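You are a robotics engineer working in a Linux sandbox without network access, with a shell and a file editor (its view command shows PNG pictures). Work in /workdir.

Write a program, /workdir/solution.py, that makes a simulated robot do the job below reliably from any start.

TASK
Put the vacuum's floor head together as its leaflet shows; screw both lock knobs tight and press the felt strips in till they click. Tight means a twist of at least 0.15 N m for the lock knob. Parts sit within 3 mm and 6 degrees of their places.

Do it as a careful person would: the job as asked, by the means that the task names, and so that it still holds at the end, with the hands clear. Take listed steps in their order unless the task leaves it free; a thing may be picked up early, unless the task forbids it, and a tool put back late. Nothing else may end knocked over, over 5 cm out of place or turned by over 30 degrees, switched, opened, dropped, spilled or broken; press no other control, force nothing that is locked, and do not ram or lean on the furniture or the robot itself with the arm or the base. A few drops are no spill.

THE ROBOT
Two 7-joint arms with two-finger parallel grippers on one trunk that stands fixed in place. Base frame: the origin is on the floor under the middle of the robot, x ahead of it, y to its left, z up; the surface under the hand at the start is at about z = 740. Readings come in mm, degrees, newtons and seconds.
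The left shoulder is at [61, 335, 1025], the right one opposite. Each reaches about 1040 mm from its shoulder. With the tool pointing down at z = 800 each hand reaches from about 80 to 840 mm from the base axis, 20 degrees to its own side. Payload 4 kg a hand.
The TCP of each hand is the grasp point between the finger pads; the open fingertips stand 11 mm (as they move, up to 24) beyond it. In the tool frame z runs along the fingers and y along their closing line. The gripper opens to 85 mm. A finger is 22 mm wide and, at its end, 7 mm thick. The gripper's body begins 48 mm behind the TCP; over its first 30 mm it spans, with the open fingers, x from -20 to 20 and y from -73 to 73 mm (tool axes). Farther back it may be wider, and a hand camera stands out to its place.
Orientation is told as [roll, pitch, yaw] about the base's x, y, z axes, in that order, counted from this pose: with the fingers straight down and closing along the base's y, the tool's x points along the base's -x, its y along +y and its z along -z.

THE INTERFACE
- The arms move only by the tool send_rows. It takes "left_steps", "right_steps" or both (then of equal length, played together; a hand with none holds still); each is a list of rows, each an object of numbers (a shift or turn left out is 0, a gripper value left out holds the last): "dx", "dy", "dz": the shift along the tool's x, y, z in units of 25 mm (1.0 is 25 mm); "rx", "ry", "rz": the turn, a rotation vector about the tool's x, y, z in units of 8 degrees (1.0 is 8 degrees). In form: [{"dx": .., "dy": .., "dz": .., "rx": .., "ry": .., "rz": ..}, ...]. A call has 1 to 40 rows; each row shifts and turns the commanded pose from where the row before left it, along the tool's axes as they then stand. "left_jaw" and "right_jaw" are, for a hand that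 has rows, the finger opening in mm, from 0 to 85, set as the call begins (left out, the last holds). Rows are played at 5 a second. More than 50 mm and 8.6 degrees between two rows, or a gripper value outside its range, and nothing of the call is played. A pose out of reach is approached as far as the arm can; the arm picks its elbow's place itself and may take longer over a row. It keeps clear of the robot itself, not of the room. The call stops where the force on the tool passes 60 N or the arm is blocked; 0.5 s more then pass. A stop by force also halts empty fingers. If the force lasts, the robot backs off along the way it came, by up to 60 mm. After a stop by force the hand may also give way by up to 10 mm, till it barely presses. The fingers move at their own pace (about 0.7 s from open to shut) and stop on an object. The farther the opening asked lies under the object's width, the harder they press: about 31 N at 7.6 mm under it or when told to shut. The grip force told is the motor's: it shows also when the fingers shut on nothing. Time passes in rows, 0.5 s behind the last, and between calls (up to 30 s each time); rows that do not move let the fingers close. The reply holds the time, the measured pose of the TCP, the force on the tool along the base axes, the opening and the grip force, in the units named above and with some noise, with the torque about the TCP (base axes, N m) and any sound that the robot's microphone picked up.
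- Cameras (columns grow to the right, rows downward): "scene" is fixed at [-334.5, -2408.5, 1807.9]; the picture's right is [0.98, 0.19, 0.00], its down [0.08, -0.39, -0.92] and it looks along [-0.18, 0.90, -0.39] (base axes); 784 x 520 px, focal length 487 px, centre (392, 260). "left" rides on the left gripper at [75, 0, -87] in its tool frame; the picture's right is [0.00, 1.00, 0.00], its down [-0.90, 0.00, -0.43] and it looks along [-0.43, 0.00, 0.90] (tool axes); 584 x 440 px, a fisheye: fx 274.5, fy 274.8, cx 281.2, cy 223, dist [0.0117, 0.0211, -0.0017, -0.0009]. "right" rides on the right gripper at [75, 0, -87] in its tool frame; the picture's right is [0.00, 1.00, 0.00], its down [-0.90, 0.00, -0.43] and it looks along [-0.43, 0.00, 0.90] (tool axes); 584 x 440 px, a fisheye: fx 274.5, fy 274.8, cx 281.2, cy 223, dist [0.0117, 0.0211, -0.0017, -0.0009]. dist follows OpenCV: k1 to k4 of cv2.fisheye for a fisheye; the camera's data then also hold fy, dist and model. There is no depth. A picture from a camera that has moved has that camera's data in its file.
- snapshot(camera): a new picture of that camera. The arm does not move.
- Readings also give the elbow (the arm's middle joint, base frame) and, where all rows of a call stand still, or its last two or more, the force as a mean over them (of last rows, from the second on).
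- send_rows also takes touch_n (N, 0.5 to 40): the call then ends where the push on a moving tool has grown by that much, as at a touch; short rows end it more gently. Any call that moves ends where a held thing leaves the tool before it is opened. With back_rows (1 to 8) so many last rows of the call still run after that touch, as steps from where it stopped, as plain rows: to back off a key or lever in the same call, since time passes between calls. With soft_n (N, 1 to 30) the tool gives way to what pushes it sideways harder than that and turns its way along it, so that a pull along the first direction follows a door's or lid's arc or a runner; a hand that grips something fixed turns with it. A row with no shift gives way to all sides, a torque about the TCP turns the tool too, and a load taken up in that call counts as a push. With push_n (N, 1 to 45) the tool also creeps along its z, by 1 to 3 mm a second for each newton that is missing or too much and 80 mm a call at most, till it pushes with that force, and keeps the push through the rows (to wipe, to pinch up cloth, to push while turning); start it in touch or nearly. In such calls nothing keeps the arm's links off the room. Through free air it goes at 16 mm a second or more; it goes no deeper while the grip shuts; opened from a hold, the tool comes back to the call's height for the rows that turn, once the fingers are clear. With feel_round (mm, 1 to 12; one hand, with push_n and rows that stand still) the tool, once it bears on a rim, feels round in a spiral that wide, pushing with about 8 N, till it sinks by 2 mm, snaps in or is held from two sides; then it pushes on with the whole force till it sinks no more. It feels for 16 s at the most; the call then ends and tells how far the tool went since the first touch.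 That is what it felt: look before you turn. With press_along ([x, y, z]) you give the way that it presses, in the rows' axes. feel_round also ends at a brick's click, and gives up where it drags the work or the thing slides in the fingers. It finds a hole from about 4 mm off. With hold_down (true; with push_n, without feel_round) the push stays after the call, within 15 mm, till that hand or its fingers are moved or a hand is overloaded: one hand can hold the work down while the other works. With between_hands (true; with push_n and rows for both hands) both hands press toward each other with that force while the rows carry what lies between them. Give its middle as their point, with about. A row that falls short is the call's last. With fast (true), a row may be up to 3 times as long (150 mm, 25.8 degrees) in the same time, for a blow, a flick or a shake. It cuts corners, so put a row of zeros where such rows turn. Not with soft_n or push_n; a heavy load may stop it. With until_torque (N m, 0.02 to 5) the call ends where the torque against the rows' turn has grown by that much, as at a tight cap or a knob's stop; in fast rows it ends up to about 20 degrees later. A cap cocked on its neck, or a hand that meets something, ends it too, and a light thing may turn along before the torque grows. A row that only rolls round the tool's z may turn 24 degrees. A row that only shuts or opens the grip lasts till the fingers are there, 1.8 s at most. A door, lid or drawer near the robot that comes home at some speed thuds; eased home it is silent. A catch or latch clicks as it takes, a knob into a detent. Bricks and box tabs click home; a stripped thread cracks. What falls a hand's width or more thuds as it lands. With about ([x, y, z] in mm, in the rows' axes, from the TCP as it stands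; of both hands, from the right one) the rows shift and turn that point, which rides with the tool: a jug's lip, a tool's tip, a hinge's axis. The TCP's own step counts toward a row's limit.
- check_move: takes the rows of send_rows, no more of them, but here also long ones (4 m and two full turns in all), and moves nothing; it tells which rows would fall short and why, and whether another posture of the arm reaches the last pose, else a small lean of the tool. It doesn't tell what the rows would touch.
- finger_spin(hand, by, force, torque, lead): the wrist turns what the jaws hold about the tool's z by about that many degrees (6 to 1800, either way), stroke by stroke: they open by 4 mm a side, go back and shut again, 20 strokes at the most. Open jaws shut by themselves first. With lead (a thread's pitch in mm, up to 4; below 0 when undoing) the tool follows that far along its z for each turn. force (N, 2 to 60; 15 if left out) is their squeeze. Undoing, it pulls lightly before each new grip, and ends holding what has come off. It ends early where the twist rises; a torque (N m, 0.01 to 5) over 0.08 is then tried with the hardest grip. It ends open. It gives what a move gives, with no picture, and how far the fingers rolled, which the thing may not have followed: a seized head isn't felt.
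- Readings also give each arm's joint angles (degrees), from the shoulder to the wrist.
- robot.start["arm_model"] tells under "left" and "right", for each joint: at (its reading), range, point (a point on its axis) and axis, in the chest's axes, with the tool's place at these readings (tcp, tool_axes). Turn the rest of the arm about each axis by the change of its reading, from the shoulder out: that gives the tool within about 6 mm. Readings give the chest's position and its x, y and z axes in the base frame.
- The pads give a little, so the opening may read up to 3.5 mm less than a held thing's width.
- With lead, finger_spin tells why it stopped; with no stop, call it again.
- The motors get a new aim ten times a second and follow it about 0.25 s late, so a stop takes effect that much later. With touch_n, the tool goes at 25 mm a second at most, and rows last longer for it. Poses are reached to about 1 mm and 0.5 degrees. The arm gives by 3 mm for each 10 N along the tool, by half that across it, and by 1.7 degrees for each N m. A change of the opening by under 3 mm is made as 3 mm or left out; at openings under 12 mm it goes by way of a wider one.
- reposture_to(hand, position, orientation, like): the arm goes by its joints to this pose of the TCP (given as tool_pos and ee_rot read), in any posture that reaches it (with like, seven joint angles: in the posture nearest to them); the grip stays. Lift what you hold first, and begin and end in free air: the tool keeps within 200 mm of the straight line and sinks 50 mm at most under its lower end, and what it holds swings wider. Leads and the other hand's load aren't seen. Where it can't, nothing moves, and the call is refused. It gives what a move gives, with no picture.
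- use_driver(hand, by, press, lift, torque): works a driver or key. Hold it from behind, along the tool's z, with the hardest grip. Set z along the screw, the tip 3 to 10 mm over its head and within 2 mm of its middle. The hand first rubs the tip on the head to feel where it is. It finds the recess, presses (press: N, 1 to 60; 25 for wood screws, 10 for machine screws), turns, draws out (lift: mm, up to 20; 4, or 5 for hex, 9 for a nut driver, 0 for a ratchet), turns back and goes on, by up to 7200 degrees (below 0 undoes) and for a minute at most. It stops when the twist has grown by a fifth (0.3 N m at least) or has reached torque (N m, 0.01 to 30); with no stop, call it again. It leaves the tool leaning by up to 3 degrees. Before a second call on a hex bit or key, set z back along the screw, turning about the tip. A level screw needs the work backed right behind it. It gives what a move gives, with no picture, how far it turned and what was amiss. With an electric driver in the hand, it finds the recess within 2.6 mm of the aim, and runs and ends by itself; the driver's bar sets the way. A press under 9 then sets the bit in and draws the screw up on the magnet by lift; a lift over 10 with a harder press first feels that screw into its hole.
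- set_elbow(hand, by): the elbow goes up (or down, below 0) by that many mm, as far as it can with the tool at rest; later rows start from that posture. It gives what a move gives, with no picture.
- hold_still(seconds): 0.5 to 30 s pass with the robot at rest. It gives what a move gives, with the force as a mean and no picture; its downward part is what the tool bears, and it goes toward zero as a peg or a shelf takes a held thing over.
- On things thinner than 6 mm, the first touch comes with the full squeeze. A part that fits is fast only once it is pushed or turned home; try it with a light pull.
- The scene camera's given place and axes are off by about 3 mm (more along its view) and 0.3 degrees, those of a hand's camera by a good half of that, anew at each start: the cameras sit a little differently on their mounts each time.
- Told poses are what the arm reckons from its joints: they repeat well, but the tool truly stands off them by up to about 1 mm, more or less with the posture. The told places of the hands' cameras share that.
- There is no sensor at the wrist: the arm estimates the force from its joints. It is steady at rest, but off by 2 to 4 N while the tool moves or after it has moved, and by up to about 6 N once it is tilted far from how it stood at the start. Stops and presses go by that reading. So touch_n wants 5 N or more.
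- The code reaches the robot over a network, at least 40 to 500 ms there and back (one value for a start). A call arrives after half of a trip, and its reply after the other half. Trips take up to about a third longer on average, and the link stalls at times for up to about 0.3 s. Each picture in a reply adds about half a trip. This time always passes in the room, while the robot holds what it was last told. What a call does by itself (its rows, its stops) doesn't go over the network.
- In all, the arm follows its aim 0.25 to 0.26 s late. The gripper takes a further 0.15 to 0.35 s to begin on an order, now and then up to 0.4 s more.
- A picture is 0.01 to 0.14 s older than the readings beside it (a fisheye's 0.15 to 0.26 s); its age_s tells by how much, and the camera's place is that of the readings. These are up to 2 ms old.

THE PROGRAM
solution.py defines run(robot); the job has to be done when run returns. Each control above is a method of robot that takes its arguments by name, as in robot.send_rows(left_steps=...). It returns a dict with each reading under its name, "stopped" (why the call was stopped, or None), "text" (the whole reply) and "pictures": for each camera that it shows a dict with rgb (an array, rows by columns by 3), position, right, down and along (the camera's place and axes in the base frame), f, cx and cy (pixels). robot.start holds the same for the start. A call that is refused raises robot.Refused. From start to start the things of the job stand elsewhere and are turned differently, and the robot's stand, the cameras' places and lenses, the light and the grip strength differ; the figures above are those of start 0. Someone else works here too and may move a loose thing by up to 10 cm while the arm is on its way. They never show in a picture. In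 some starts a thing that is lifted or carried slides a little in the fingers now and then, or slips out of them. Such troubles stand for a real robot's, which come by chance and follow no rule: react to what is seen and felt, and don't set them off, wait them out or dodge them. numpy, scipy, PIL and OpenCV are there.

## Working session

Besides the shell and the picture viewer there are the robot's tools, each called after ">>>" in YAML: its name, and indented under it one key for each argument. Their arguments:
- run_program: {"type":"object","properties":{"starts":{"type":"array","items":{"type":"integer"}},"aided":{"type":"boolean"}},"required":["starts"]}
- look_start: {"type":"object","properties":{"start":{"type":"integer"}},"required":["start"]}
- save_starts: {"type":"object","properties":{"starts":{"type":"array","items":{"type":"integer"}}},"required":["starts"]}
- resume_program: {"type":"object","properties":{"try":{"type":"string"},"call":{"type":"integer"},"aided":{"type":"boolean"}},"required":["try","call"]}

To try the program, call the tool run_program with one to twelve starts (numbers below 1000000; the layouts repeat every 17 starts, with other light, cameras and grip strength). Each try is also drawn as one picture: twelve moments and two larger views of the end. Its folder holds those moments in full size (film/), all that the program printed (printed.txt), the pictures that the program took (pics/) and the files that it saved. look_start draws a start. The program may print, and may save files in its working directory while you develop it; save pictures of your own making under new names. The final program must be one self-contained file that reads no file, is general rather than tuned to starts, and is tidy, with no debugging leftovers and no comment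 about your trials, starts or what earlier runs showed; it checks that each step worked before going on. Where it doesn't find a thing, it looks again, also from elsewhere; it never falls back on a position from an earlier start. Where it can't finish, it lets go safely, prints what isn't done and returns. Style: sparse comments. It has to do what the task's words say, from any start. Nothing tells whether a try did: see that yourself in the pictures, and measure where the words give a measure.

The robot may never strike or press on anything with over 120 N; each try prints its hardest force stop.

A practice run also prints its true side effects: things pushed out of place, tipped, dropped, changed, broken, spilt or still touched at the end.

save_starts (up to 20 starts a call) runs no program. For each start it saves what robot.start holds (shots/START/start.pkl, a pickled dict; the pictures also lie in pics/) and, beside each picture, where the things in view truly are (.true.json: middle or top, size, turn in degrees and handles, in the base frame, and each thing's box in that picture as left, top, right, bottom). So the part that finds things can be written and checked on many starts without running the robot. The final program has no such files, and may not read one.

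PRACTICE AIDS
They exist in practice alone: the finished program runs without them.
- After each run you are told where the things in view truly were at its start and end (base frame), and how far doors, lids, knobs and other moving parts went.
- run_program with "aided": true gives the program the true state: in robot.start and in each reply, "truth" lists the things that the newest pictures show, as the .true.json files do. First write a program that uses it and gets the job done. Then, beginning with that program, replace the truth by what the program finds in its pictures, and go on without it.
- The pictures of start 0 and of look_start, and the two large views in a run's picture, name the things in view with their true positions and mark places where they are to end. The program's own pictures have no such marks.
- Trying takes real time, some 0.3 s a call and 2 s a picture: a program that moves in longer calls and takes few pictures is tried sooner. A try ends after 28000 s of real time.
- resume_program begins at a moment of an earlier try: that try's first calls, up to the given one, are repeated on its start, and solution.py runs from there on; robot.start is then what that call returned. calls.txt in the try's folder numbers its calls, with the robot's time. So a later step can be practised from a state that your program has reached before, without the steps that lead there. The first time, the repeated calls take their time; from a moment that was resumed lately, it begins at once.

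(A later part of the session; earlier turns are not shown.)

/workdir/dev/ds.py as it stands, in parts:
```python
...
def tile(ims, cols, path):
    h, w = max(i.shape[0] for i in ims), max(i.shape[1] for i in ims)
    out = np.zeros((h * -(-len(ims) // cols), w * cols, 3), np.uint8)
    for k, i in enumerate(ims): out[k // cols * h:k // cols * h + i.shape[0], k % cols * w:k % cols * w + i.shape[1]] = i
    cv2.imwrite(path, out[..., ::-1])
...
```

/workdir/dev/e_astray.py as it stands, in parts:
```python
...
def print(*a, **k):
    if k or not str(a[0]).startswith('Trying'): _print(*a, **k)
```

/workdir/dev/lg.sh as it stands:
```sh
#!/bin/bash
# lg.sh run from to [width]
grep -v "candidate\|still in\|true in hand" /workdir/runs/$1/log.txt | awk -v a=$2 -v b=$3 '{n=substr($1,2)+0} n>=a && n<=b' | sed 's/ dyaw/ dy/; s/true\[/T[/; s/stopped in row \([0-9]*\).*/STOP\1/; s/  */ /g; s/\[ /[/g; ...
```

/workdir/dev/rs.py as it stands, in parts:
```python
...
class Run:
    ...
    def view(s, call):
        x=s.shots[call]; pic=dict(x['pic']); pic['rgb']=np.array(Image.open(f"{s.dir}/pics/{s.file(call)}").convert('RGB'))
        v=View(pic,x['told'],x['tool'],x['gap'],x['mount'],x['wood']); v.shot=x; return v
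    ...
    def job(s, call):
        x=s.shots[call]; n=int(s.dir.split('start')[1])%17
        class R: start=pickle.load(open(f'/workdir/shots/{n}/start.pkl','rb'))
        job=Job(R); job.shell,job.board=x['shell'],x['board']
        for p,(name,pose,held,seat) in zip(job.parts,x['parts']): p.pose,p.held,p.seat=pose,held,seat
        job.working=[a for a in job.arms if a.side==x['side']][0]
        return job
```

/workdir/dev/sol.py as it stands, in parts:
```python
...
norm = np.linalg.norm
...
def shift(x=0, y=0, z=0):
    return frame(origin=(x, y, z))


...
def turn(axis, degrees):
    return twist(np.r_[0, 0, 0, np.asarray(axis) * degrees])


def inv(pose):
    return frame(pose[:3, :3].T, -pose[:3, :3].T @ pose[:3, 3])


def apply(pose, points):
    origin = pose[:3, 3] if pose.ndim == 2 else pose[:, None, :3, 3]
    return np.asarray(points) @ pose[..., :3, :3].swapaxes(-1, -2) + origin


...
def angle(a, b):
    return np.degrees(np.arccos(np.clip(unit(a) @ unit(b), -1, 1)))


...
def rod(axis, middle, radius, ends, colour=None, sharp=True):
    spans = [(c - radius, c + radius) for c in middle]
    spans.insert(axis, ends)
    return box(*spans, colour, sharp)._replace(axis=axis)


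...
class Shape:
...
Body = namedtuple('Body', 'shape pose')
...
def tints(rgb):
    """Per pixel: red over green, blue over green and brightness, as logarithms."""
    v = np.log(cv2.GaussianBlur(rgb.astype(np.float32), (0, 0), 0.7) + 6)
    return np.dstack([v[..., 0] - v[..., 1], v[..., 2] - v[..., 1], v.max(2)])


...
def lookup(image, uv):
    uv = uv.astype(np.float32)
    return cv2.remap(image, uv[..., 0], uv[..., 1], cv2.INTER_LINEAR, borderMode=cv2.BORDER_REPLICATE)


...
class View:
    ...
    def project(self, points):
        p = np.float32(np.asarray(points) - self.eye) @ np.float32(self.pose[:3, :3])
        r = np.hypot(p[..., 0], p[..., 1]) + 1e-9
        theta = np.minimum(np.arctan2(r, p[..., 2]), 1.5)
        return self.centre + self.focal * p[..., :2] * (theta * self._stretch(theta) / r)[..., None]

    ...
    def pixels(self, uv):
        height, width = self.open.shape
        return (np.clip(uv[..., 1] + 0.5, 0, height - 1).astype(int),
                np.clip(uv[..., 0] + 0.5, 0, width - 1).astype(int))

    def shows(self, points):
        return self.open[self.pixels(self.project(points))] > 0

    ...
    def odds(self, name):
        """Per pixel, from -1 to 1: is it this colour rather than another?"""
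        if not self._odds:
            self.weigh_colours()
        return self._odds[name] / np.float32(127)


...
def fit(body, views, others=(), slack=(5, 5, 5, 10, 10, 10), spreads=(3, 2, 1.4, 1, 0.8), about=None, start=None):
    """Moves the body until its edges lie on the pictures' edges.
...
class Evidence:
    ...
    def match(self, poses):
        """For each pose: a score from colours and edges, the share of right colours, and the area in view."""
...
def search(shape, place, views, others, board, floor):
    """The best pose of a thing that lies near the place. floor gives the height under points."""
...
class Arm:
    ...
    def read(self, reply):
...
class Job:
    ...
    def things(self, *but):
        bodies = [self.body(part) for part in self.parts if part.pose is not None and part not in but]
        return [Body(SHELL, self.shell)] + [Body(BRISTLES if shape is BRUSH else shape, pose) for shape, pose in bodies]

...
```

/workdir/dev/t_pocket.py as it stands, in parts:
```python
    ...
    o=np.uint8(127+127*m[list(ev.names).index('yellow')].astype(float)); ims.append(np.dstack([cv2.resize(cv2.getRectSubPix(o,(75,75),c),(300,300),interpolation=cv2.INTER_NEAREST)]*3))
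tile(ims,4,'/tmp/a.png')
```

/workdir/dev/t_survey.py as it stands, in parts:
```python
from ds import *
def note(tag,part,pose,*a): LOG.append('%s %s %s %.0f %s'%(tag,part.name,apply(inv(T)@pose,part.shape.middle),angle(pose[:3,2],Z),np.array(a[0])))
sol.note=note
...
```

>>> run_program:
  starts: [68,69,70,74]
  aided: true

```text
start 68: the program ran to its end; ended at 5993 s after 2800 calls; force stops 0; side effects: none; picture: runs/023_start68/film.png
truly, at the start (base frame, mm): bearing block middle [322.0, 8.0, 766.0], turned -64.0 degrees; front roller middle [332.0, -85.0, 769.0], turned -90.0 degrees; rear wheel middle [412.0, -85.0, 776.0], turned -90.0 degrees; bearing block middle [319.0, -46.0, 766.0], turned 61.0 degrees; front roller middle [332.0, -150.0, 769.0], turned -90.0 degrees; rear wheel middle [412.0, -150.0, 776.0], turned -90.0 degrees; brush motor middle [464.0, -321.0, 754.0], turned -49.0 degrees; idler gear middle [332.0, -220.0, 769.0], turned -90.0 degrees; brush roll middle [567.0, -168.0, 773.0], turned -90.0 degrees; suction throat middle [349.0, -281.0, 766.0], turned 47.0 degrees; sole plate middle [501.0, 388.0, 769.0], turned -90.0 degrees; lock knob middle [476.0, -133.0, 755.0], turned 81.0 degrees; felt strip middle [283.0, 323.0, 752.0], turned -33.0 degrees; lock knob middle [280.0, -162.0, 748.0], turned 38.0 degrees; felt strip middle [362.0, 484.0, 754.0], turned -18.0 degrees; floor head shell middle [490.0, 110.0, 778.0], turned -90.0 degrees
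truly, at the end (base frame, mm): bearing block middle [436.0, 228.0, 772.0], turned 89.0 degrees; front roller middle [404.0, 188.0, 788.0], turned -90.0 degrees; rear wheel middle [543.0, 155.0, 786.0], turned -91.0 degrees; front roller middle [408.0, 18.0, 768.0], turned -34.0 degrees; rear wheel middle [668.0, 10.0, 753.0], turned -51.0 degrees; brush roll middle [435.0, 118.0, 778.0], turned -90.0 degrees; sole plate middle [481.0, 118.0, 797.0], turned -91.0 degrees; lock knob middle [502.0, 217.0, 801.0], turned -105.0 degrees; felt strip middle [470.0, 60.0, 800.0], turned -91.0 degrees; lock knob middle [500.0, 17.0, 801.0], turned -167.0 degrees; felt strip middle [473.0, 176.0, 801.0], turned 89.0 degrees; new impeller middle [539.0, -670.0, 752.0], turned -90.0 degrees
GIVEN UP rear wheel
GIVEN UP front roller

start 69: the program ran to its end; ended at 6065 s after 2809 calls; force stops 0; side effects: none; picture: runs/023_start69/film.png
truly, at the start (base frame, mm): bearing block middle [401.0, 91.0, 746.0], turned -168.0 degrees; front roller middle [482.0, -135.0, 769.0], turned -90.0 degrees; rear wheel middle [562.0, -135.0, 776.0], turned -90.0 degrees; bearing block middle [457.0, -32.0, 766.0], turned 120.0 degrees; front roller middle [482.0, -200.0, 769.0], turned -90.0 degrees; rear wheel middle [562.0, -200.0, 776.0], turned -90.0 degrees; brush motor middle [458.0, -322.0, 759.0], turned 15.0 degrees; idler gear middle [482.0, -270.0, 769.0], turned -90.0 degrees; brush roll middle [717.0, -218.0, 773.0], turned -90.0 degrees; suction throat middle [795.0, -278.0, 762.0], turned 5.0 degrees; sole plate middle [651.0, 338.0, 769.0], turned -90.0 degrees; lock knob middle [449.0, 17.0, 755.0], turned -64.0 degrees; felt strip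 middle [429.0, 363.0, 751.0], turned -144.0 degrees; lock knob middle [630.0, -238.0, 755.0], turned -53.0 degrees; felt strip middle [464.0, 184.0, 754.0], turned -109.0 degrees; floor head shell middle [640.0, 60.0, 778.0], turned -90.0 degrees
truly, at the end (base frame, mm): bearing block middle [543.0, 171.0, 768.0], turned 3.0 degrees; rear wheel middle [679.0, 105.0, 786.0], turned -87.0 degrees; front roller middle [544.0, -9.0, 788.0], turned 93.0 degrees; rear wheel middle [682.0, 28.0, 786.0], turned -87.0 degrees; brush roll middle [575.0, 60.0, 772.0], turned -88.0 degrees; suction throat middle [624.0, 64.0, 772.0], turned -87.0 degrees; sole plate middle [618.0, 64.0, 797.0], turned -87.0 degrees; lock knob middle [634.0, 165.0, 801.0], turned -162.0 degrees; felt strip middle [606.0, 121.0, 800.0], turned 93.0 degrees; lock knob middle [639.0, -107.0, 755.0], turned 8.0 degrees; felt strip middle [611.0, 5.0, 800.0], turned 93.0 degrees
GIVEN UP idler gear
GIVEN UP bearing block
GIVEN UP bearing block
GIVEN UP front roller
GIVEN UP lock knob

start 70: the program ran to its end; ended at 7374 s after 2980 calls; force stops 0; side effects: none; picture: runs/023_start70/film.png
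truly, at the start (base frame, mm): bearing block middle [376.0, 170.0, 757.0], turned 38.0 degrees; front roller middle [432.0, -135.0, 769.0], turned -90.0 degrees; rear wheel middle [512.0, -135.0, 776.0], turned -90.0 degrees; bearing block middle [358.0, 71.0, 746.0], turned 117.0 degrees; front roller middle [432.0, -200.0, 769.0], turned -90.0 degrees; rear wheel middle [512.0, -200.0, 776.0], turned -90.0 degrees; brush motor middle [598.0, -308.0, 759.0], turned -168.0 degrees; idler gear middle [432.0, -270.0, 769.0], turned -90.0 degrees; brush roll middle [667.0, -218.0, 773.0], turned -90.0 degrees; suction throat middle [396.0, -330.0, 766.0], turned -134.0 degrees; sole plate middle [601.0, 338.0, 769.0], turned -90.0 degrees; lock knob middle [416.0, -37.0, 755.0], turned -40.0 degrees; felt strip middle [416.0, 277.0, 754.0], turned 71.0 degrees; lock knob middle [396.0, -90.0, 755.0], turned -104.0 degrees; felt strip middle [674.0, 260.0, 754.0], turned -99.0 degrees; floor head shell middle [590.0, 60.0, 778.0], turned -90.0 degrees
truly, at the end (base frame, mm): rear wheel middle [640.0, 98.0, 786.0], turned 90.0 degrees; front roller middle [500.0, -9.0, 788.0], turned -90.0 degrees; rear wheel middle [640.0, 23.0, 786.0], turned 90.0 degrees; brush roll middle [533.0, 62.0, 778.0], turned -90.0 degrees; suction throat middle [584.0, 61.0, 772.0], turned -90.0 degrees; sole plate middle [578.0, 60.0, 797.0], turned -90.0 degrees; lock knob middle [598.0, -39.0, 801.0], turned -136.0 degrees; felt strip middle [568.0, 118.0, 800.0], turned -90.0 degrees; lock knob middle [556.0, -85.0, 755.0], turned 113.0 degrees; felt strip middle [567.0, 2.0, 800.0], turned 89.0 degrees
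GIVEN UP idler gear
GIVEN UP front roller
GIVEN UP lock knob

start 74: the program ran to its end; ended at 8714 s after 3604 calls; force stops 0; side effects: head roller1 on the floor; picture: runs/023_start74/film.png
truly, at the start (base frame, mm): bearing block middle [276.0, 231.0, 757.0], turned 73.0 degrees; front roller middle [332.0, -185.0, 769.0], turned -90.0 degrees; rear wheel middle [412.0, -185.0, 776.0], turned -90.0 degrees; bearing block middle [298.0, 192.0, 766.0], turned 65.0 degrees; front roller middle [332.0, -250.0, 769.0], turned -90.0 degrees; rear wheel middle [412.0, -250.0, 776.0], turned -90.0 degrees; brush motor middle [484.0, -276.0, 759.0], turned -18.0 degrees; idler gear middle [332.0, -320.0, 769.0], turned -90.0 degrees; brush roll middle [567.0, -268.0, 773.0], turned -90.0 degrees; suction throat middle [647.0, -332.0, 763.0], turned 22.0 degrees; sole plate middle [501.0, 288.0, 769.0], turned -90.0 degrees; lock knob middle [458.0, 238.0, 755.0], turned 164.0 degrees; felt strip middle [351.0, 233.0, 754.0], turned -109.0 degrees; lock knob middle [298.0, -80.0, 755.0], turned 111.0 degrees; felt strip middle [272.0, 391.0, 746.0], turned -89.0 degrees; floor head shell middle [490.0, 10.0, 778.0], turned -90.0 degrees
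truly, at the end (base frame, mm): bearing block middle [422.0, 157.0, 761.0], turned 89.0 degrees; front roller middle [401.0, 49.0, 765.0], turned -90.0 degrees; rear wheel middle [538.0, 48.0, 786.0], turned -92.0 degrees; rear wheel middle [536.0, -28.0, 786.0], turned 88.0 degrees; brush roll middle [430.0, 12.0, 775.0], turned -92.0 degrees; sole plate middle [474.0, 12.0, 797.0], turned -92.0 degrees; lock knob middle [498.0, 112.0, 801.0], turned -153.0 degrees; felt strip middle [463.0, -46.0, 800.0], turned 88.0 degrees; lock knob middle [492.0, -89.0, 801.0], turned 160.0 degrees; felt strip middle [466.0, 70.0, 800.0], turned 88.0 degrees; new impeller middle [539.0, -770.0, 752.0], turned -90.0 degrees
GIVEN UP idler gear
GIVEN UP bearing block
GIVEN UP front roller
GIVEN UP front roller
GIVEN UP lock knob
```

```bash
cd /workdir/dev; cat > astray.py <<'E'
import sys,re,glob,collections
for f in sorted(glob.glob(f'/workdir/runs/{sys.argv[1]}*/log.txt')):
    print('==',f.split('/')[-2]); eps=[]
    for l in open(f):
        if ' ASTRAY ' in l: eps.append([l])
        elif eps: eps[-1].append(l)
    for e in eps:
        m=re.match(r'#(\d+) t(\d+) ASTRAY (\w+ \w+) (.*)',e[0]); tr=collections.Counter(); plans=[]; where=''
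        for l in e[1:]:
            if 'TROUBLE' in l and 'practice' not in l: tr[re.sub(r'.*TROUBLE ','',l.strip()).replace(m[3],'~').replace('the ','')[:34]]+=1
            if 'GIVEN UP' in l: tr['GIVEN UP '+l.split('GIVEN UP')[1].strip().replace(m[3],'')]+=1
            if ' plan '+m[3] in l: plans.append('D' if ' True ' in l else 's')
        print(m[1],m[3],m[4],''.join(plans),'; '.join(f'{k} x{v}' if v>1 else k for k,v in tr.items()))
E
python3 astray.py 023
```

```text
== 023_start68
133 suction throat -10 -118 ssD 
351 brush motor 34 -60 sD 
493 idler gear -8 -104 ssD 
668 bearing block -31 -123 sDD 
804 bearing block -76 17 ssDD right hand did not get there: stop; brush roll is no longer where it w
1110 rear wheel 69 -87 D no grip reaches ~ x3; ~ was not found x2; GIVEN UP 
1544 rear wheel 68 16 sDsD left hand did not get there: stopp
1789 front roller -61 -114 D no grip reaches ~ x7; GIVEN UP 
1996 front roller -47 74 sssD ~ was not gripped well x2
2296 lock knob -59 -96 DD 
2403 lock knob 50 -58 D left hand did not get there: stopp
2661 felt strip 14 76 DD ~ did not click
== 023_start69
173 suction throat 25 -80 sD 
318 brush motor 3 -92 sD 
455 idler gear 11 -83  no grip reaches ~ x7; GIVEN UP 
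662 bearing block -4 -108 sD no grip reaches ~ x7; GIVEN UP 
907 bearing block -43 100 ssssss ~ was not gripped well x4; ~ is no longer where it was x2; GIVEN UP 
1199 rear wheel 62 -95 DD 
1365 rear wheel 72 -7 D 
1522 front roller -58 -123 DD 
1624 front roller -57 24 s ~ slipped in hand; no grip reaches ~ x6; GIVEN UP 
1895 lock knob 29 -127 D ~ was not found x3; GIVEN UP 
2374 lock knob 14 79 sD 
2515 felt strip -48 49 DsD 
2658 felt strip 20 82 DDD ~ was not gripped well x2
== 023_start70
132 suction throat 9 -62 sD 
268 brush motor 23 -99 D 
369 idler gear 6 -124  no grip reaches ~ x7; GIVEN UP 
735 bearing block -21 -121 ssDD 
913 bearing block -20 110 ssD 
1125 rear wheel 85 -57 ssDDD right hand did not get there: stop
1376 rear wheel 44 -48 sssDDD left hand did not get there: stopp; ~ is no longer where it was x3
1722 front roller -29 -72 sDD 
1903 front roller -44 38  no grip reaches ~ x7; GIVEN UP 
2152 lock knob 6 -130 D ~ was not found x2; no grip reaches ~ x2; GIVEN UP 
2729 felt strip 71 48 sDD 
2888 felt strip -12 95 D 
== 023_start74
172 suction throat 27 -66 D 
270 brush motor 22 -130 D 
369 idler gear 8 -109  no grip reaches ~ x7; GIVEN UP 
575 bearing block -20 -97 ssDD 
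745 bearing block -34 136  ~ was not found x3; GIVEN UP 
1264 rear wheel 73 -83 sDD 
1401 rear wheel 74 29 sD 
1664 front roller -68 -117 D ~ was not found x3; GIVEN UP 
2123 front roller -53 44 s no grip reaches ~ x6; ~ was not gripped well; GIVEN UP 
2385 lock knob -11 -101 DD 
2494 lock knob 48 129 DDDDDDD ~ did not get tight x7; GIVEN UP 
3122 felt strip -25 81 DssD 
3300 felt strip 27 135 ssssssD ~ was not gripped well x3
```

```bash
cd /workdir/dev; bash lg.sh 023_start74 2494 2800 170 | grep -v "shell \|review" | head -70
```

```text
#2494 ASTRAY lock knob 48 129
#2494 TROUBLE practice
#2494 ==== UPSET lock knob real 5651
#2508 hunt at lock knob @[497.3 149.7 761.3] y0.0 err[1.25 -11.32 12.22] dy -26.0 tilt 0/180 T[496, 161, 755]
#2520 searched lock knob @[495.7 160.7 746.7] y150.0 err[-0.28 -0.32 -2.4] dy -56.0 tilt 0/180 T[496, 161, 755] (0.05 0.75 2877.12)
#2528 ==== GO lock knob real 5705
#2536 refined lock knob @[495.7 160.8 747.1] y150.0 err[-0.32 -0.24 -2.03] dy -56.0 tilt 0/180 T[496, 161, 755] (-0.10 0.75 1567.17)
#2540 searched lock knob @[495.6 160.8 747.2] y180.0 err[-0.36 -0.23 -1.93] dy -26.0 tilt 0/180 T[496, 161, 755] (-0.00 0.74 2821.40)
#2552 hunt at lock knob @[505.3 165.7 749.3] y0.0 err[9.27 4.67 0.22] dy -26.0 tilt 0/180 T[496, 161, 755]
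#2564 searched lock knob @[495.5 160.7 747.1] y-165.0 err[-0.51 -0.3 -2.03] dy -11.0 tilt 0/180 T[496, 161, 755] (-0.00 0.73 2821.21)
#2564 hunt at lock knob @[404.9 -62.2 794.9] y0.0 err[-91.06 28.82 -0.2] dy -71.0 T[496, -91, 801]
#2576 searched lock knob @[395.9 -37.2 778.5] y-133.7 err[-98.35 54.14 -16.86] dy -24.7 tilt 18/0 T[496, -91, 801] (-0.86 0.31 -453.22)
#2626 hunt at lock knob @[489.3 157.7 749.3] y0.0 err[-6.74 -3.3 0.22] dy -26.0 tilt 0/180 T[496, 161, 755]
#2639 searched lock knob @[495.4 160.7 747.1] y75.0 err[-0.57 -0.3 -2.02] dy 49.0 tilt 0/180 T[496, 161, 755] (0.01 0.76 2751.14)
#2640 plan lock knob True left 25.40 49.40 0.44 0.01 0.00 0.00 [497.2 108.14 794.8]
#2644 before grip lock knob @[495.5 160.8 747.1] y75.0 err[-0.48 -0.17 -2.02] dy 49.0 tilt 0/180 T[496, 161, 755] 0.07 0.82 1167.31 [0.16 0.03]
#2650 at grip [-0.02 -0.21 -0.06 0.02 0.18 0.03] None
#2651 gripped 26.00 22.30 [-0.02 -0.21 0.04 0.02 -0.32 0.03]
#2653 in hand lock knob @[495.1 161. 746.9] y-179.9 err[0.07 -0.03 -2.19] dy -25.9 tilt 0/180 T[495, 161, 755] [-0.17 -0.39 0.] 0.30
#2658 in hand lock knob @[497.1 108.4 821.2] y134.9 err[0.01 -0.65 -2.87] dy -26.1 tilt 1/180 T[497, 109, 830] [-0.18 -0.05 0.47 0.05 -0.66 -0.] 0.54 0.54
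#2663 down (0 0) 0.94 [-0.02 0.39]
#2664 reply finger_spin ['fingers rolled: 640.0', 'strokes: 5', 'stopped: the grip shut on nothing']
#2664 stop the grip shut on nothing
#2664 spin 640.00 the grip shut on nothing [497.5 109.7 828.1] 823.56
#2665 TROUBLE the lock knob did not get tight
#2665 ==== UPSET lock knob real 6008
#2679 hunt at lock knob @[501.2 117.7 794.9] y0.0 err[4.2 7.68 -0.23] dy -58.0 tilt 0/180 T[497, 110, 801]
#2691 searched lock knob @[497. 109.2 792.8] y30.0 err[-0.03 -0.76 -2.3] dy -28.0 tilt 0/180 T[497, 110, 801] (0.13 0.80 2866.68)
#2699 ==== GO lock knob real 6064
#2707 refined lock knob @[497.1 109. 793.3] y30.0 err[0.13 -0.96 -1.8] dy -28.0 tilt 0/180 T[497, 110, 801] (0.09 0.76 2132.76)
#2711 searched lock knob @[496.9 109.1 792.5] y-120.0 err[-0.11 -0.87 -2.62] dy 2.0 tilt 0/180 T[497, 110, 801] (0.13 0.81 2726.55)
#2712 plan lock knob True left 25.40 49.40 0.44 0.02 0.00 0.00 [496.71 108.27 794.67]
#2716 before grip lock knob @[497. 109.3 792.5] y-120.0 err[-0.04 -0.69 -2.62] dy 2.0 tilt 0/180 T[497, 110, 801] 0.20 0.68 1872.02 [0.2 0.06]
#2722 at grip [0.17 0.15 0.14 0.02 -0.23 -0.1] None
#2723 gripped 25.20 20.60 [0.27 0.12 0.14 0.02 -0.13 -0.1]
#2725 in hand lock knob @[496.5 108.7 792.3] y-105.0 err[-0.58 -0.34 -2.76] dy 17.0 tilt 0/180 T[497, 109, 801] [-0.14 -0.19 0.] 0.49
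#2730 in hand lock knob @[495.7 108.5 820.4] y164.8 err[-0.34 0.41 -2.7] dy 16.8 tilt 1/180 T[496, 108, 829] [-0.25 -0.14 -0.2 -0.05 -1.38 -0.] 0.56 0.56
#2735 down (0 0) 0.85 [0.28 0.37]
#2736 reply finger_spin ['fingers rolled: 490.0', 'strokes: 4', 'stopped: the grip shut on nothing']
#2736 stop the grip shut on nothing
#2736 spin 490.00 the grip shut on nothing [498.8 106.8 831.2] 822.95
#2737 TROUBLE the lock knob did not get tight
#2737 ==== UPSET lock knob real 6206
#2751 hunt at lock knob @[497.2 121.7 794.8] y0.0 err[-1.79 11.68 -0.27] dy -18.0 tilt 0/180 T[499, 110, 801]
#2763 searched lock knob @[499.4 110. 792.5] y-45.0 err[0.41 0.03 -2.62] dy -63.0 tilt 0/180 T[499, 110, 801] (0.12 0.80 2610.49)
#2771 ==== GO lock knob real 6267
#2779 refined lock knob @[499.3 110. 792.3] y-45.0 err[0.26 0.04 -2.76] dy -63.0 tilt 0/180 T[499, 110, 801] (0.07 0.84 1649.70)
#2783 searched lock knob @[499.3 110. 792.5] y150.0 err[0.31 -0.01 -2.62] dy -48.0 tilt 0/180 T[499, 110, 801] (0.14 0.83 2819.03)
#2784 plan lock knob True left 25.40 49.40 0.44 0.01 0.00 0.00 [499. 109.61 794.71]
#2788 before grip lock knob @[499.4 110.1 792.5] y150.0 err[0.44 0.11 -2.6] dy -48.0 tilt 0/180 T[499, 110, 801] 0.29 0.80 1846.17 [0.17 0.07]
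#2794 at grip [0.36 -0.01 0.23 0.3 -0.06 -0.4] None
#2795 gripped 25.50 21.30 [0.36 -0.01 0.23 0.3 -0.06 -0.4]
#2797 in hand lock knob @[499.6 110.4 792.5] y149.6 err[0.58 0.36 -2.61] dy -48.4 tilt 0/180 T[499, 110, 801] [-0.65 -0.37 0.] 0.44
```

```bash
cd /workdir/dev; for s in 68 69 70 74; do echo == $s; grep -B3 "did not get there" ../runs/023_start$s/log.txt | cut -c1-210; done
```

```text
== 68
#936 t1854 gripped 22.10 37.20 [-1.03 -0.82  0.29 -0.11 -0.18  0.02]
#938 t1855 in hand bearing block @[323.7 161.5 748.6] y-20.0 err[ 0.81  0.54 -0.91] dyaw -0.0 tilt 0/0 true[323, 161, 767] [-1.36  0.36  0.  ] 0.87
#941 t1859    stop  stopped in row 5 (right hand): the held thing left the tool; the commanded pose is now the measured one
#941 t1859 TROUBLE the right hand did not get there: stopped in row 5 (right hand): the held thing left the tool; the commanded pose is now the measured one
--
#1638 t3351 gripped 13.90 24.00 [-0.1  -0.27  0.13 -0.08 -0.1  -0.43]
#1640 t3353 in hand rear wheel @[319.6 402.1 772.6] y-5.1 err[ 0.59  1.14 -0.41] dyaw -0.1 tilt 0/169 true[319, 401, 773] [-1.31  1.01 -0.  ] 0.83
#1643 t3359    stop  stopped in row 17 (left hand): the held thing left the tool; the commanded pose is now the measured one
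#1643 t3359 TROUBLE the left hand did not get there: stopped in row 17 (left hand): the held thing left the tool; the commanded pose is now the measured one
--
#2549 t5576 gripped 12.00 24.60 [ 0.06 -0.5  -0.29 -0.08 -0.16  0.12]
#2551 t5577 in hand felt strip @[327.5 320.4 748.8] y81.2 err[ 1.51  0.41 -0.56] dyaw 0.2 tilt 0/0 true[326, 320, 754] [-0.68  0.64  0.  ] 0.82
#2554 t5582    stop  stopped in row 8 (left hand): the held thing left the tool; the commanded pose is now the measured one
#2554 t5582 TROUBLE the left hand did not get there: stopped in row 8 (left hand): the held thing left the tool; the commanded pose is now the measured one
== 69
== 70
#1265 t3058 gripped 14.10 36.60 [-0.    0.32  0.24  0.19 -0.3  -0.08]
#1267 t3060 in hand rear wheel @[ 604.3 -169.4  772.9] y-0.4 err[ 0.25  0.55 -0.1 ] dyaw -0.4 tilt 0/101 true[604, -170, 773] [ 0.51  0.03 -0.  ] 0.88
#1270 t3066    stop  stopped in row 8 (right hand): the held thing left the tool; the commanded pose is now the measured one
#1270 t3066 TROUBLE the right hand did not get there: stopped in row 8 (right hand): the held thing left the tool; the commanded pose is now the measured one
--
#1434 t3442 gripped 47.70 31.90 [-0.12  0.51 -0.33  0.24  0.25 -0.18]
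#1436 t3444 in hand rear wheel @[603.6 -13.5 803.4] y127.6 err[-0.37 -0.51  1.37] dyaw -0.9 tilt 75/87 true[604, -13, 802] [ 0.4   0.13 -0.  ] 0.82
#1439 t3456    stop  stopped in row 38 (left hand): the held thing left the tool; the commanded pose is now the measured one
#1439 t3456 TROUBLE the left hand did not get there: stopped in row 38 (left hand): the held thing left the tool; the commanded pose is now the measured one
== 74
```

```bash
cd /workdir/dev; grep -h "lock knob" ../runs/0*/log.txt | grep -o "tilt [0-9]*/[0-9]*" | cut -d/ -f2 | awk '{print int($1/20)*20}' | sort -n | uniq -c; grep -l "lock knob.*tilt [0-9]*/1[5-8][0-9]" ../runs/0*/log.txt; cat > t_crop.py <<'E'
"""t_crop.py run first last x y z [half] : crops round a base-frame point from logged views"""
from rs import *
r=Run(sys.argv[1]); a,b=map(int,sys.argv[2:4]); p=np.array(list(map(float,sys.argv[4:7]))); half=float(sys.argv[7]) if len(sys.argv)>7 else 30
out=[]
for c in r.shots:
    if a<=c<=b:
        v=r.view(c); uv=v.project(p); s=int(2*half*275/norm(v.eye-p))
        if v.shows(p[None])[0]:
            im=cv2.resize(cv2.getRectSubPix(v.rgb,(s,s),tuple(map(float,uv))),(300,300),interpolation=cv2.INTER_CUBIC); cv2.putText(im,str(c),(3,14),0,.5,(0,255,0),1); out.append(im)
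tile(out[:8],4,'/tmp/a.png')
E
python3 t_crop.py 023_start74 2509 2645 496 161 755 25
```

```text
    451 0
     35 20
     56 40
      1 160
    106 180
../runs/023_start69/log.txt
../runs/023_start70/log.txt
../runs/023_start74/log.txt
```

View /tmp/a.png

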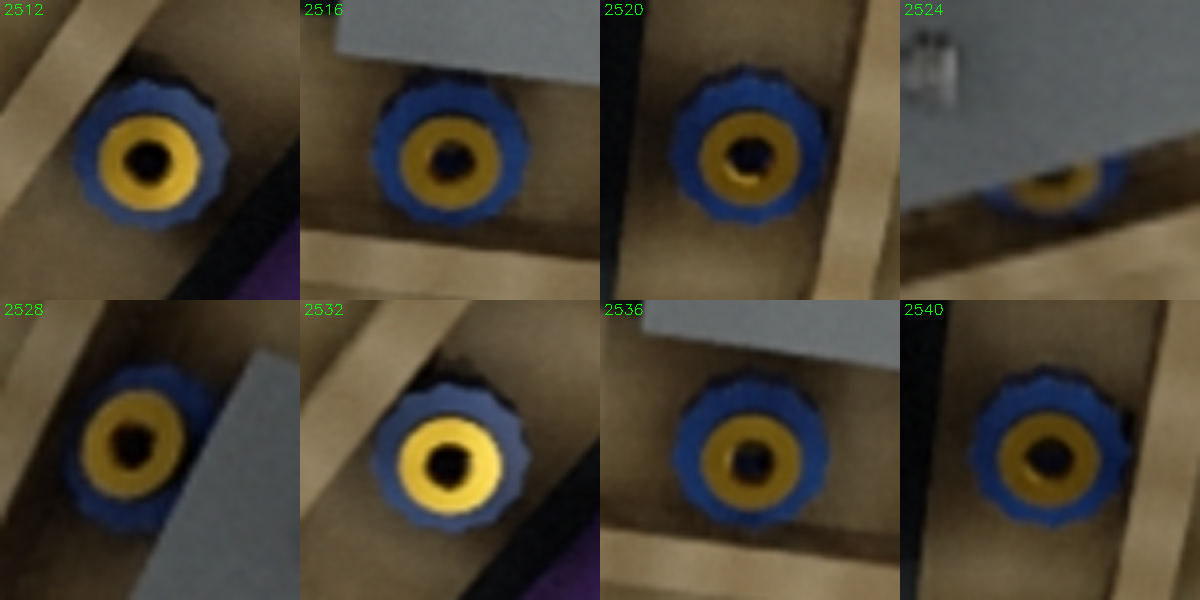

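```bash
cd /workdir/dev; for n in "brush motor" "idler gear" "front roller" "rear wheel" "bearing block" "suction throat" "felt strip"; do echo "$n: $(grep -h "ed $n" ../runs/0*/log.txt | grep -o "tilt [0-9]*/[0-9]*" | cut -d/ -f2 | awk '{print int(($1+10)/30)*30}' | sort -n | uniq -c | awk '{printf "%s:%s ",$2,$1}')"; done; grep "ed brush motor.*/1[5-8][0-9]" ../runs/0*/log.txt | cut -c1-190 | head -5; cat > t_knob2.py <<'E'
from rs import *
r=Run('023_start74'); job=r.job(2520); vs=[r.view(c) for c in (2512,2516,2520,2532,2536,2540)]
r2=Run('023_start69')
def knob(rb,h,top,R): return Shape([rod(2,(0,0),R,(h,top),'blue'),rod(2,(0,0),rb,(0,h),'yellow'),rod(2,(0,0),3,(-.05,top+.05),'black')],step=1.5)
res=[]
for rb,h,R in itertools.product((7.6,8,8.4,8.8),(1,1.5,2,2.5,3),(12.55,)):
    K=knob(rb,h,11.8,R); pose=shift(495.7,160.8,760.8)@turn(X,180)
    p,s=fit(Body(K,pose),vs,job.things()[:1],(1,1,1,.2,.2,1),(1.4,1,.8,.8,.6)); res.append((round(s,3),rb,h,R,round(p[2,3]-job.board[2,3],2)))
print(sorted(res)[::-1][:6],job.board[2,3])
v=vs[0]; 
for v in vs:
    P=apply(shift(495.7,160.8,760.8),[(5.8*np.cos(t),5.8*np.sin(t),0) for t in np.arange(0,6.28,.3)]); t=(tints(v.rgb)-v.wood).astype(np.float32)
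    print(np.median(lookup(t,v.project(P)[None])[0],0),[ (c,round(float(v.odds(c)[v.pixels(v.project(P))].mean()),2)) for c in ('brass','yellow')])
E
python3 t_knob2.py
```

```text
brush motor: 0:88 30:35 60:3 150:3 180:3 
idler gear: 0:56 60:34 90:7 150:17 
front roller: 0:102 30:22 60:27 90:18 120:2 
rear wheel: 0:116 30:19 60:27 90:42 120:6 150:12 
bearing block: 0:133 30:11 60:16 90:104 
suction throat: 0:101 30:19 90:5 
felt strip: 0:125 90:68 150:9 180:2 
../runs/023_start69/log.txt:#344 t640 searched brush motor @[616.2  -8.7 771.5] y-89.8 err[-1.07 -0.43 -1.02] dyaw 0.2 tilt 13/167 true[612, -8, 784] (0.49 0.64 7187.52)
../runs/023_start69/log.txt:#361 t681 refined brush motor @[616.2  -9.7 772.2] y-88.6 err[-0.97 -0.8  -0.3 ] dyaw 1.4 tilt 15/167 true[612, -8, 784] (0.59 0.56 6996.02)
../runs/023_start69/log.txt:#365 t691 searched brush motor @[616.5  -7.8 771.9] y-90.1 err[-0.86 -0.07 -0.66] dyaw -0.1 tilt 13/167 true[612, -8, 784] (0.60 0.60 11178.38)
../runs/023_start69/log.txt:#397 t751 refined brush motor @[469.9 281.4 749.2] y159.4 err[-0.32 -0.29  0.27] dyaw -0.6 tilt 0/180 true[473, 289, 759] (0.73 0.61 7861.94)
../runs/023_start74/log.txt:#296 t540 searched brush motor @[ 502.7 -157.3  748.4] y-129.6 err[-0.3  -0.32 -0.58] dyaw 0.4 tilt 0/180 true[497, -152, 759] (0.71 0.70 9889.82)
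[(np.float64(0.829), 8, 3, 12.55, np.float64(10.04)), (np.float64(0.821), 8, 2.5, 12.55, np.float64(9.81)), (np.float64(0.807), 8, 2, 12.55, np.float64(9.6)), (np.float64(0.783), 8, 1.5, 12.55, np.float64(9.48)), (np.float64(0.772), 7.6, 3, 12.55, np.float64(10.16)), (np.float64(0.767), 8.4, 3, 12.55, np.float64(10.0))] 751.2242726999724
[ 0.1  -0.98  0.08] [('brass', 0.99), ('yellow', 0.99)]
[ 0.11 -1.03 -0.28] [('brass', 0.99), ('yellow', 0.99)]
[ 0.14 -1.09 -0.42] [('brass', 0.99), ('yellow', 0.98)]
[ 0.03 -0.76  0.41] [('brass', 0.97), ('yellow', 0.99)]
[ 0.12 -1.05 -0.3 ] [('brass', 0.99), ('yellow', 0.99)]
[ 0.14 -1.12 -0.49] [('brass', 0.99), ('yellow', 0.98)]
```

```bash
cd /workdir/dev; bash lg.sh 023_start68 2661 2800 170 | grep -v "shell \|review" | head -50
```

```text
#2661 ASTRAY felt strip 14 76
#2661 TROUBLE practice
#2661 ==== UPSET felt strip real 6767
#2675 hunt at felt strip @[469.5 183.1 796.] y0.0 err[1.51 -11.85 -2.32] dy 2.0 T[468, 195, 803]
#2687 searched felt strip @[468.5 196.2 797.6] y-2.0 err[0.47 1.18 -0.72] dy 0.0 T[468, 195, 803] (0.81 0.77 10300.08)
#2695 ==== GO felt strip real 6827
#2703 refined felt strip @[468.4 196.1 797.9] y-1.9 err[0.39 1.13 -0.48] dy 0.1 T[468, 195, 803] (0.84 0.79 6944.88)
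#2704 plan felt strip True left 11.70 21.70 0.32 0.15 0.00 0.00 [470.6 177.57 794.88]
#2708 before grip felt strip @[468.6 195.9 797.9] y-2.0 err[0.56 0.89 -0.48] dy -0.0 T[468, 195, 803] 0.93 0.95 1930.71 [0.29 0.18]
#2714 at grip [-0.38 -0.36 -0.31 0.16 -0.07 -0.15] None
#2715 gripped 12.00 23.70 [-0.28 -0.26 -0.21 0.16 -0.07 -0.15]
#2717 in hand felt strip @[469.6 195.4 797.6] y-2.4 err[0.58 0.37 -0.8] dy -0.4 tilt 0/2 T[469, 195, 803] [-1.48 1.08 -0.] 0.55
#2722 in hand felt strip @[472.9 178.2 812.8] y-179.9 err[0.84 1.18 -0.55] dy 0.1 tilt 0/2 T[472, 177, 818] [0.05 -0.18 -0.01 -0.02 -0.07 -0.69] 0.82 0.82
#2727 down (0 0) 2.84 [0.54 -0.74]
#2739 pressed 2.38 1.68 False
#2742 TROUBLE the felt strip did not click
#2742 ==== UPSET felt strip real 6913
#2752 ==== GO felt strip real 6926
#2760 refined felt strip @[473.1 177.1 797.1] y-1.2 err[0.13 1.05 -0.26] dy -0.2 tilt 0/3 T[473, 176, 802] (0.85 0.75 7342.47)
#2761 plan felt strip True left 11.70 35.70 0.32 0.05 0.00 0.00 [471.18 177.35 794.81]
#2765 before grip felt strip @[473.3 176.8 797.1] y-1.1 err[0.25 0.77 -0.24] dy -0.1 tilt 0/3 T[473, 176, 802] 0.94 0.68 1924.87 [0.31 0.33]
#2771 at grip [0.17 0.05 -0.06 0. -0.03 0.06] None
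#2772 gripped 12.00 30.40 [0.27 -0.05 -0.06 0. -0.03 0.06]
#2784 pressed 2.49 1.79 False
#2800 END real 7002
```

```bash
cd /workdir/dev; for f in ../runs/01[489]*/log.txt ../runs/02*/log.txt; do awk -v f=$(basename $(dirname $f)) '/in hand felt/{h=$0} / down \(/{d=$0; sub(/.*down /,"",d)} / pressed /{e=h; sub(/.*err/,"",e); sub(/true.*/,"",e); print f,$1,d,"|",$4,$5,$6,"|",e}' $f; done | sed 's/  */ /g; s/\[ /[/g' > /tmp/felts.txt; wc -l /tmp/felts.txt; grep -v True /tmp/felts.txt; echo; grep True /tmp/felts.txt | awk -F'|' '{split($1,a,")"); split(a[2],b," "); split($2,c," "); printf "%s/%s/%s ", b[1],c[1],c[2]}'; python3 t_crop.py 023_start69 345 420 473 289 759 40; cp /tmp/a.png /tmp/b.png;  python3 t_crop.py 023_start69 280 312 458 -322 759 40; python3 -c "
import cv2,numpy as np
a,b=cv2.imread('/tmp/a.png'),cv2.imread('/tmp/b.png'); cv2.imwrite('/tmp/a.png',np.vstack([a[:300],b[-300:]]))"
```

```text
62 /tmp/felts.txt
014_start56 #656 (0 0) 0.92 [0. 3.7 2.4] [0.24 -0.15 0.92 -0.14 -0.04 -0.04] stopped in row 11 (left hand): the force on the tool changed | 0.48 -1.22 [-8.1 | [0.33 -0.1 0.53] dyaw -0.6 tilt 0/0 
014_start56 #756 (0 0) 0.99 [-0.7 1.7 7.4] [0.15 -0.38 0.98 0.2 0.15 -0.19] None | 0.59 -1.21 [-6.8 | [-0.21 0.67 -0.45] dyaw -0.6 tilt 0/0 
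014_start61 #593 (0 0) 0.90 [0.3 -1.8 0.9] [-0.18 1.24 0.9 0.02 -0.11 0.38] stopped in row 11 (left hand): the force on the tool changed | 0.56 -0.94 [-5. | [0.16 -0.08 -0.06] dyaw 0.5 tilt 0/0 
014_start61 #633 (0 0) 0.67 [-0.2 -1.3 0.2] [0.19 0.17 0.67 -0.03 0.01 -0.11] stopped in row 11 (left hand): the force on the tool changed | 0.54 -1.36 [-6.6 | [0.26 -1.09 -0.05] dyaw 0.2 tilt 0/0 
014_start65 #1400 (0 0) 2.31 [-0.6 -0.2 2.7] [-0.53 0.39 2.29 0. 0.01 -0.04] stopped in row 11 (left hand): the force on the tool changed | 1.39 -0.61 [-6.5 | [0.81 -0.01 -0.37] dyaw -0.6 tilt 2/0 
014_start65 #1440 (0 0) 2.63 [-2.3 0.1 3. ] [0.58 -0.14 2.65 0.08 0.05 -0.33] stopped in row 9 (left hand): the force on the tool changed | 1.52 -0.48 [-3.9 | [1.19 1.59 0.42] dyaw -0.7 tilt 1/1 
014_start66 #698 (0 0) 1.71 [0.7 0.9 2. ] [-0.21 0.78 1.71 0.02 0.17 -0.13] stopped in row 11 (left hand): the force on the tool changed | 0.62 -0.88 [-2.7 | [0. -0.61 0.5 ] dyaw -0.3 tilt 0/1 
014_start66 #738 (0 0) 1.41 [-1.2 -0.1 0. ] [-0.27 0.6 1.41 -0.06 0.2 0.14] stopped in row 11 (left hand): the force on the tool changed | 0.64 -1.16 [-4.3 | [-0.63 0.11 0.31] dyaw -0.1 tilt 0/1 
023_start68 #2739 (0 0) 2.84 [0.54 -0.74] | 2.38 1.68 False | [0.84 1.18 -0.55] dyaw 0.1 tilt 0/2 
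023_start68 #2784 (0 0) 2.84 [0.54 -0.74] | 2.49 1.79 False | [0.84 1.18 -0.55] dyaw 0.1 tilt 0/2 

2.22/1.16/-0.44 1.66/0.79/-0.71 1.51/0.96/-0.64 1.64/1.30/-0.50 1.96/1.25/-0.45 1.56/0.91/-0.59 1.98/1.36/-0.54 1.50/1.09/-0.71 1.82/1.16/-0.44 1.83/1.14/-0.76 1.83/1.11/-0.39 1.59/0.80/-0.70 1.56/1.00/-0.60 2.05/1.40/-0.60 1.91/1.24/-0.76 1.66/0.98/-0.72 2.06/1.44/0.04 1.52/0.85/-0.55 2.79/0.97/-0.73 2.15/0.97/-0.73 2.22/1.40/-0.50 1.63/1.25/-0.45 1.88/1.13/-0.47 1.40/1.32/-0.18 2.22/1.22/-0.58 1.96/1.41/0.21 1.62/1.05/-0.65 1.73/1.00/-0.60 2.23/1.11/-0.69 2.52/1.32/-0.28 2.73/1.07/-0.43 1.32/0.97/-0.53 1.88/1.27/-0.43 1.86/0.77/-0.93 1.44/1.36/-0.44 1.75/1.20/-0.50 1.43/1.12/-0.48 2.13/1.35/-0.25 1.98/1.20/-0.40 1.85/1.20/-0.40 1.83/1.07/-0.43 2.26/1.28/-0.22 2.73/1.72/0.02 1.78/1.30/-0.20 1.64/1.10/-0.50 1.83/1.25/-0.65 1.26/1.02/-0.58 4.06/1.44/-0.26 1.67/1.50/-0.40 1.64/1.48/-0.22 1.78/0.92/-0.68 1.76/0.98/-0.82 
```

View /tmp/a.png

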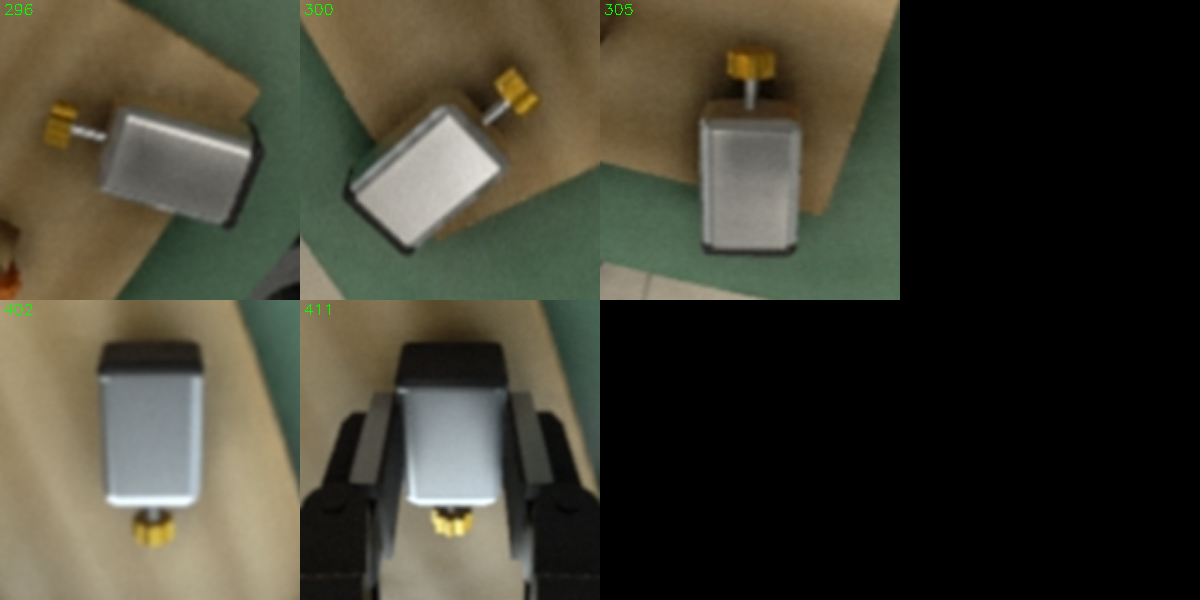

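```bash
cd /workdir/dev; cat > t_stuck.py <<'E'
"""shows every part that was given up"""
from rs import *
import re,glob
out=[]
for d in sorted(glob.glob(f'/workdir/runs/{sys.argv[1]}*')):
    r=Run(os.path.basename(d)); L=open(d+'/log.txt').read().split('\n')
    for i,l in enumerate(L):
        m=re.match(r'#(\d+) t\d+ GIVEN UP (.*)',l)
        if not m: continue
        q=[x for x in L[:i] if m[2] in x and 'true[' in x][-1]; p=np.array(eval(re.search(r'true(\[.*?\])',q)[1]),float)
        cs=[c for c in r.shots if c<=int(m[1])]; job=r.job(cs[-1])
        def cost(c):
            x=r.shots[c]; e=x['told'][:3,3]; return norm(e-p)*(1+angle(e-p,Z)/25)
        c=min(cs[-14:],key=cost); v=r.view(c); s=int(2*50*275/norm(v.eye-p))
        im=cv2.resize(cv2.getRectSubPix(v.rgb,(s,s),tuple(map(float,v.project(p)))),(250,250),interpolation=cv2.INTER_CUBIC)
        cv2.putText(im,'%s %s %s'%(d[-2:],m[1],m[2]),(3,14),0,.5,(0,255,0),1); out.append(im)
        print(d[-2:],m[1],m[2],apply(inv(job.shell),p).round(),re.sub(r'.*err','',q)[:90])
tile(out,5,'/tmp/a.png')
E
python3 t_stuck.py 023 | sed 's/  */ /g'
```

```text
68 1516 rear wheel [ 218. -104. 2.] [-238.75 489.22 -8.07] dyaw 57.9 tilt 63/79 true[668, 10, 753] (-0.64 0.33 -575.49)
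68 1967 front roller [ -44. -103. 17.] [0.5 1.14 0.97] dyaw -0.5 tilt 59/109 true[407, 15, 768] (0.57 0.75 3628.24)
69 634 idler gear [-48. -99. 12.] [-0.84 0.12 0.34] dyaw 1.9 tilt 61/64 true[550, -39, 763] (0.46 0.65 3126.75)
69 840 bearing block [ 18. -107. 15.] [-0.02 -0.24 0.57] dyaw -83.9 tilt 90/90 true[617, -47, 766] (0.63 0.67 4816.33)
69 1131 bearing block [-42. 111. 17.] [-0.68 0.24 -0.12] dyaw 0.4 tilt 63/63 true[541, 169, 768] -0.22 0.73 1971.66 [0.11 0.29]
69 1821 front roller [-48. 14. 14.] [-1.14 0.11 0.03] dyaw 1.5 tilt 0/56 true[540, 72, 765] (0.71 0.62 2224.77)
69 2345 lock knob [ 38. -171. 4.] [190.37 44. -1.75] dyaw -7.1 tilt 90/180 true[638, -107, 755] (-0.95 0.45 803.05)
70 634 idler gear [ 38. -110. 16.] [-0.55 0.1 -0.45] dyaw 0.9 tilt 0/150 true[586, -49, 767] (0.26 0.71 767.94)
70 2081 front roller [-50. 40. 16.] [-0.07 0.37 1.32] dyaw 1.0 tilt 17/47 true[499, 102, 767] (0.76 0.77 2756.37)
70 2701 lock knob [ 47. -99. 49.] [-51.84 223.04 -60.54] dyaw 40.0 tilt 79/0 true[597, -39, 801] (0.18 0.79 690.48)
74 547 idler gear [ 13. -111. 13.] [ 0.24 -0.12 1.11] dyaw -0.9 tilt 44/68 true[462, -101, 764] (0.36 0.61 1385.40)
74 1197 bearing block [-29. 143. 14.] [ 0.68 9.77 -4.41] dyaw -0.3 tilt 25/45 true[421, 153, 765] (-0.04 0.51 416.82)
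74 2094 front roller [-117. -195. 18.] [372.87 74.38 25.22] dyaw 0.0 tilt 0/15 true[332, -185, 769]
74 2313 front roller [-46. 41. 17.] [ 0.35 -0.43 -0.02] dyaw 0.6 tilt 21/27 true[403, 51, 768] (0.62 0.81 2485.63)
74 3094 lock knob [ 47. 100. 77.] [-0.38 -0.1 -2.92] dyaw 78.8 tilt 1/180 true[496, 110, 829] [-0.22 -0.08 -0.24 0.15 0.4
```

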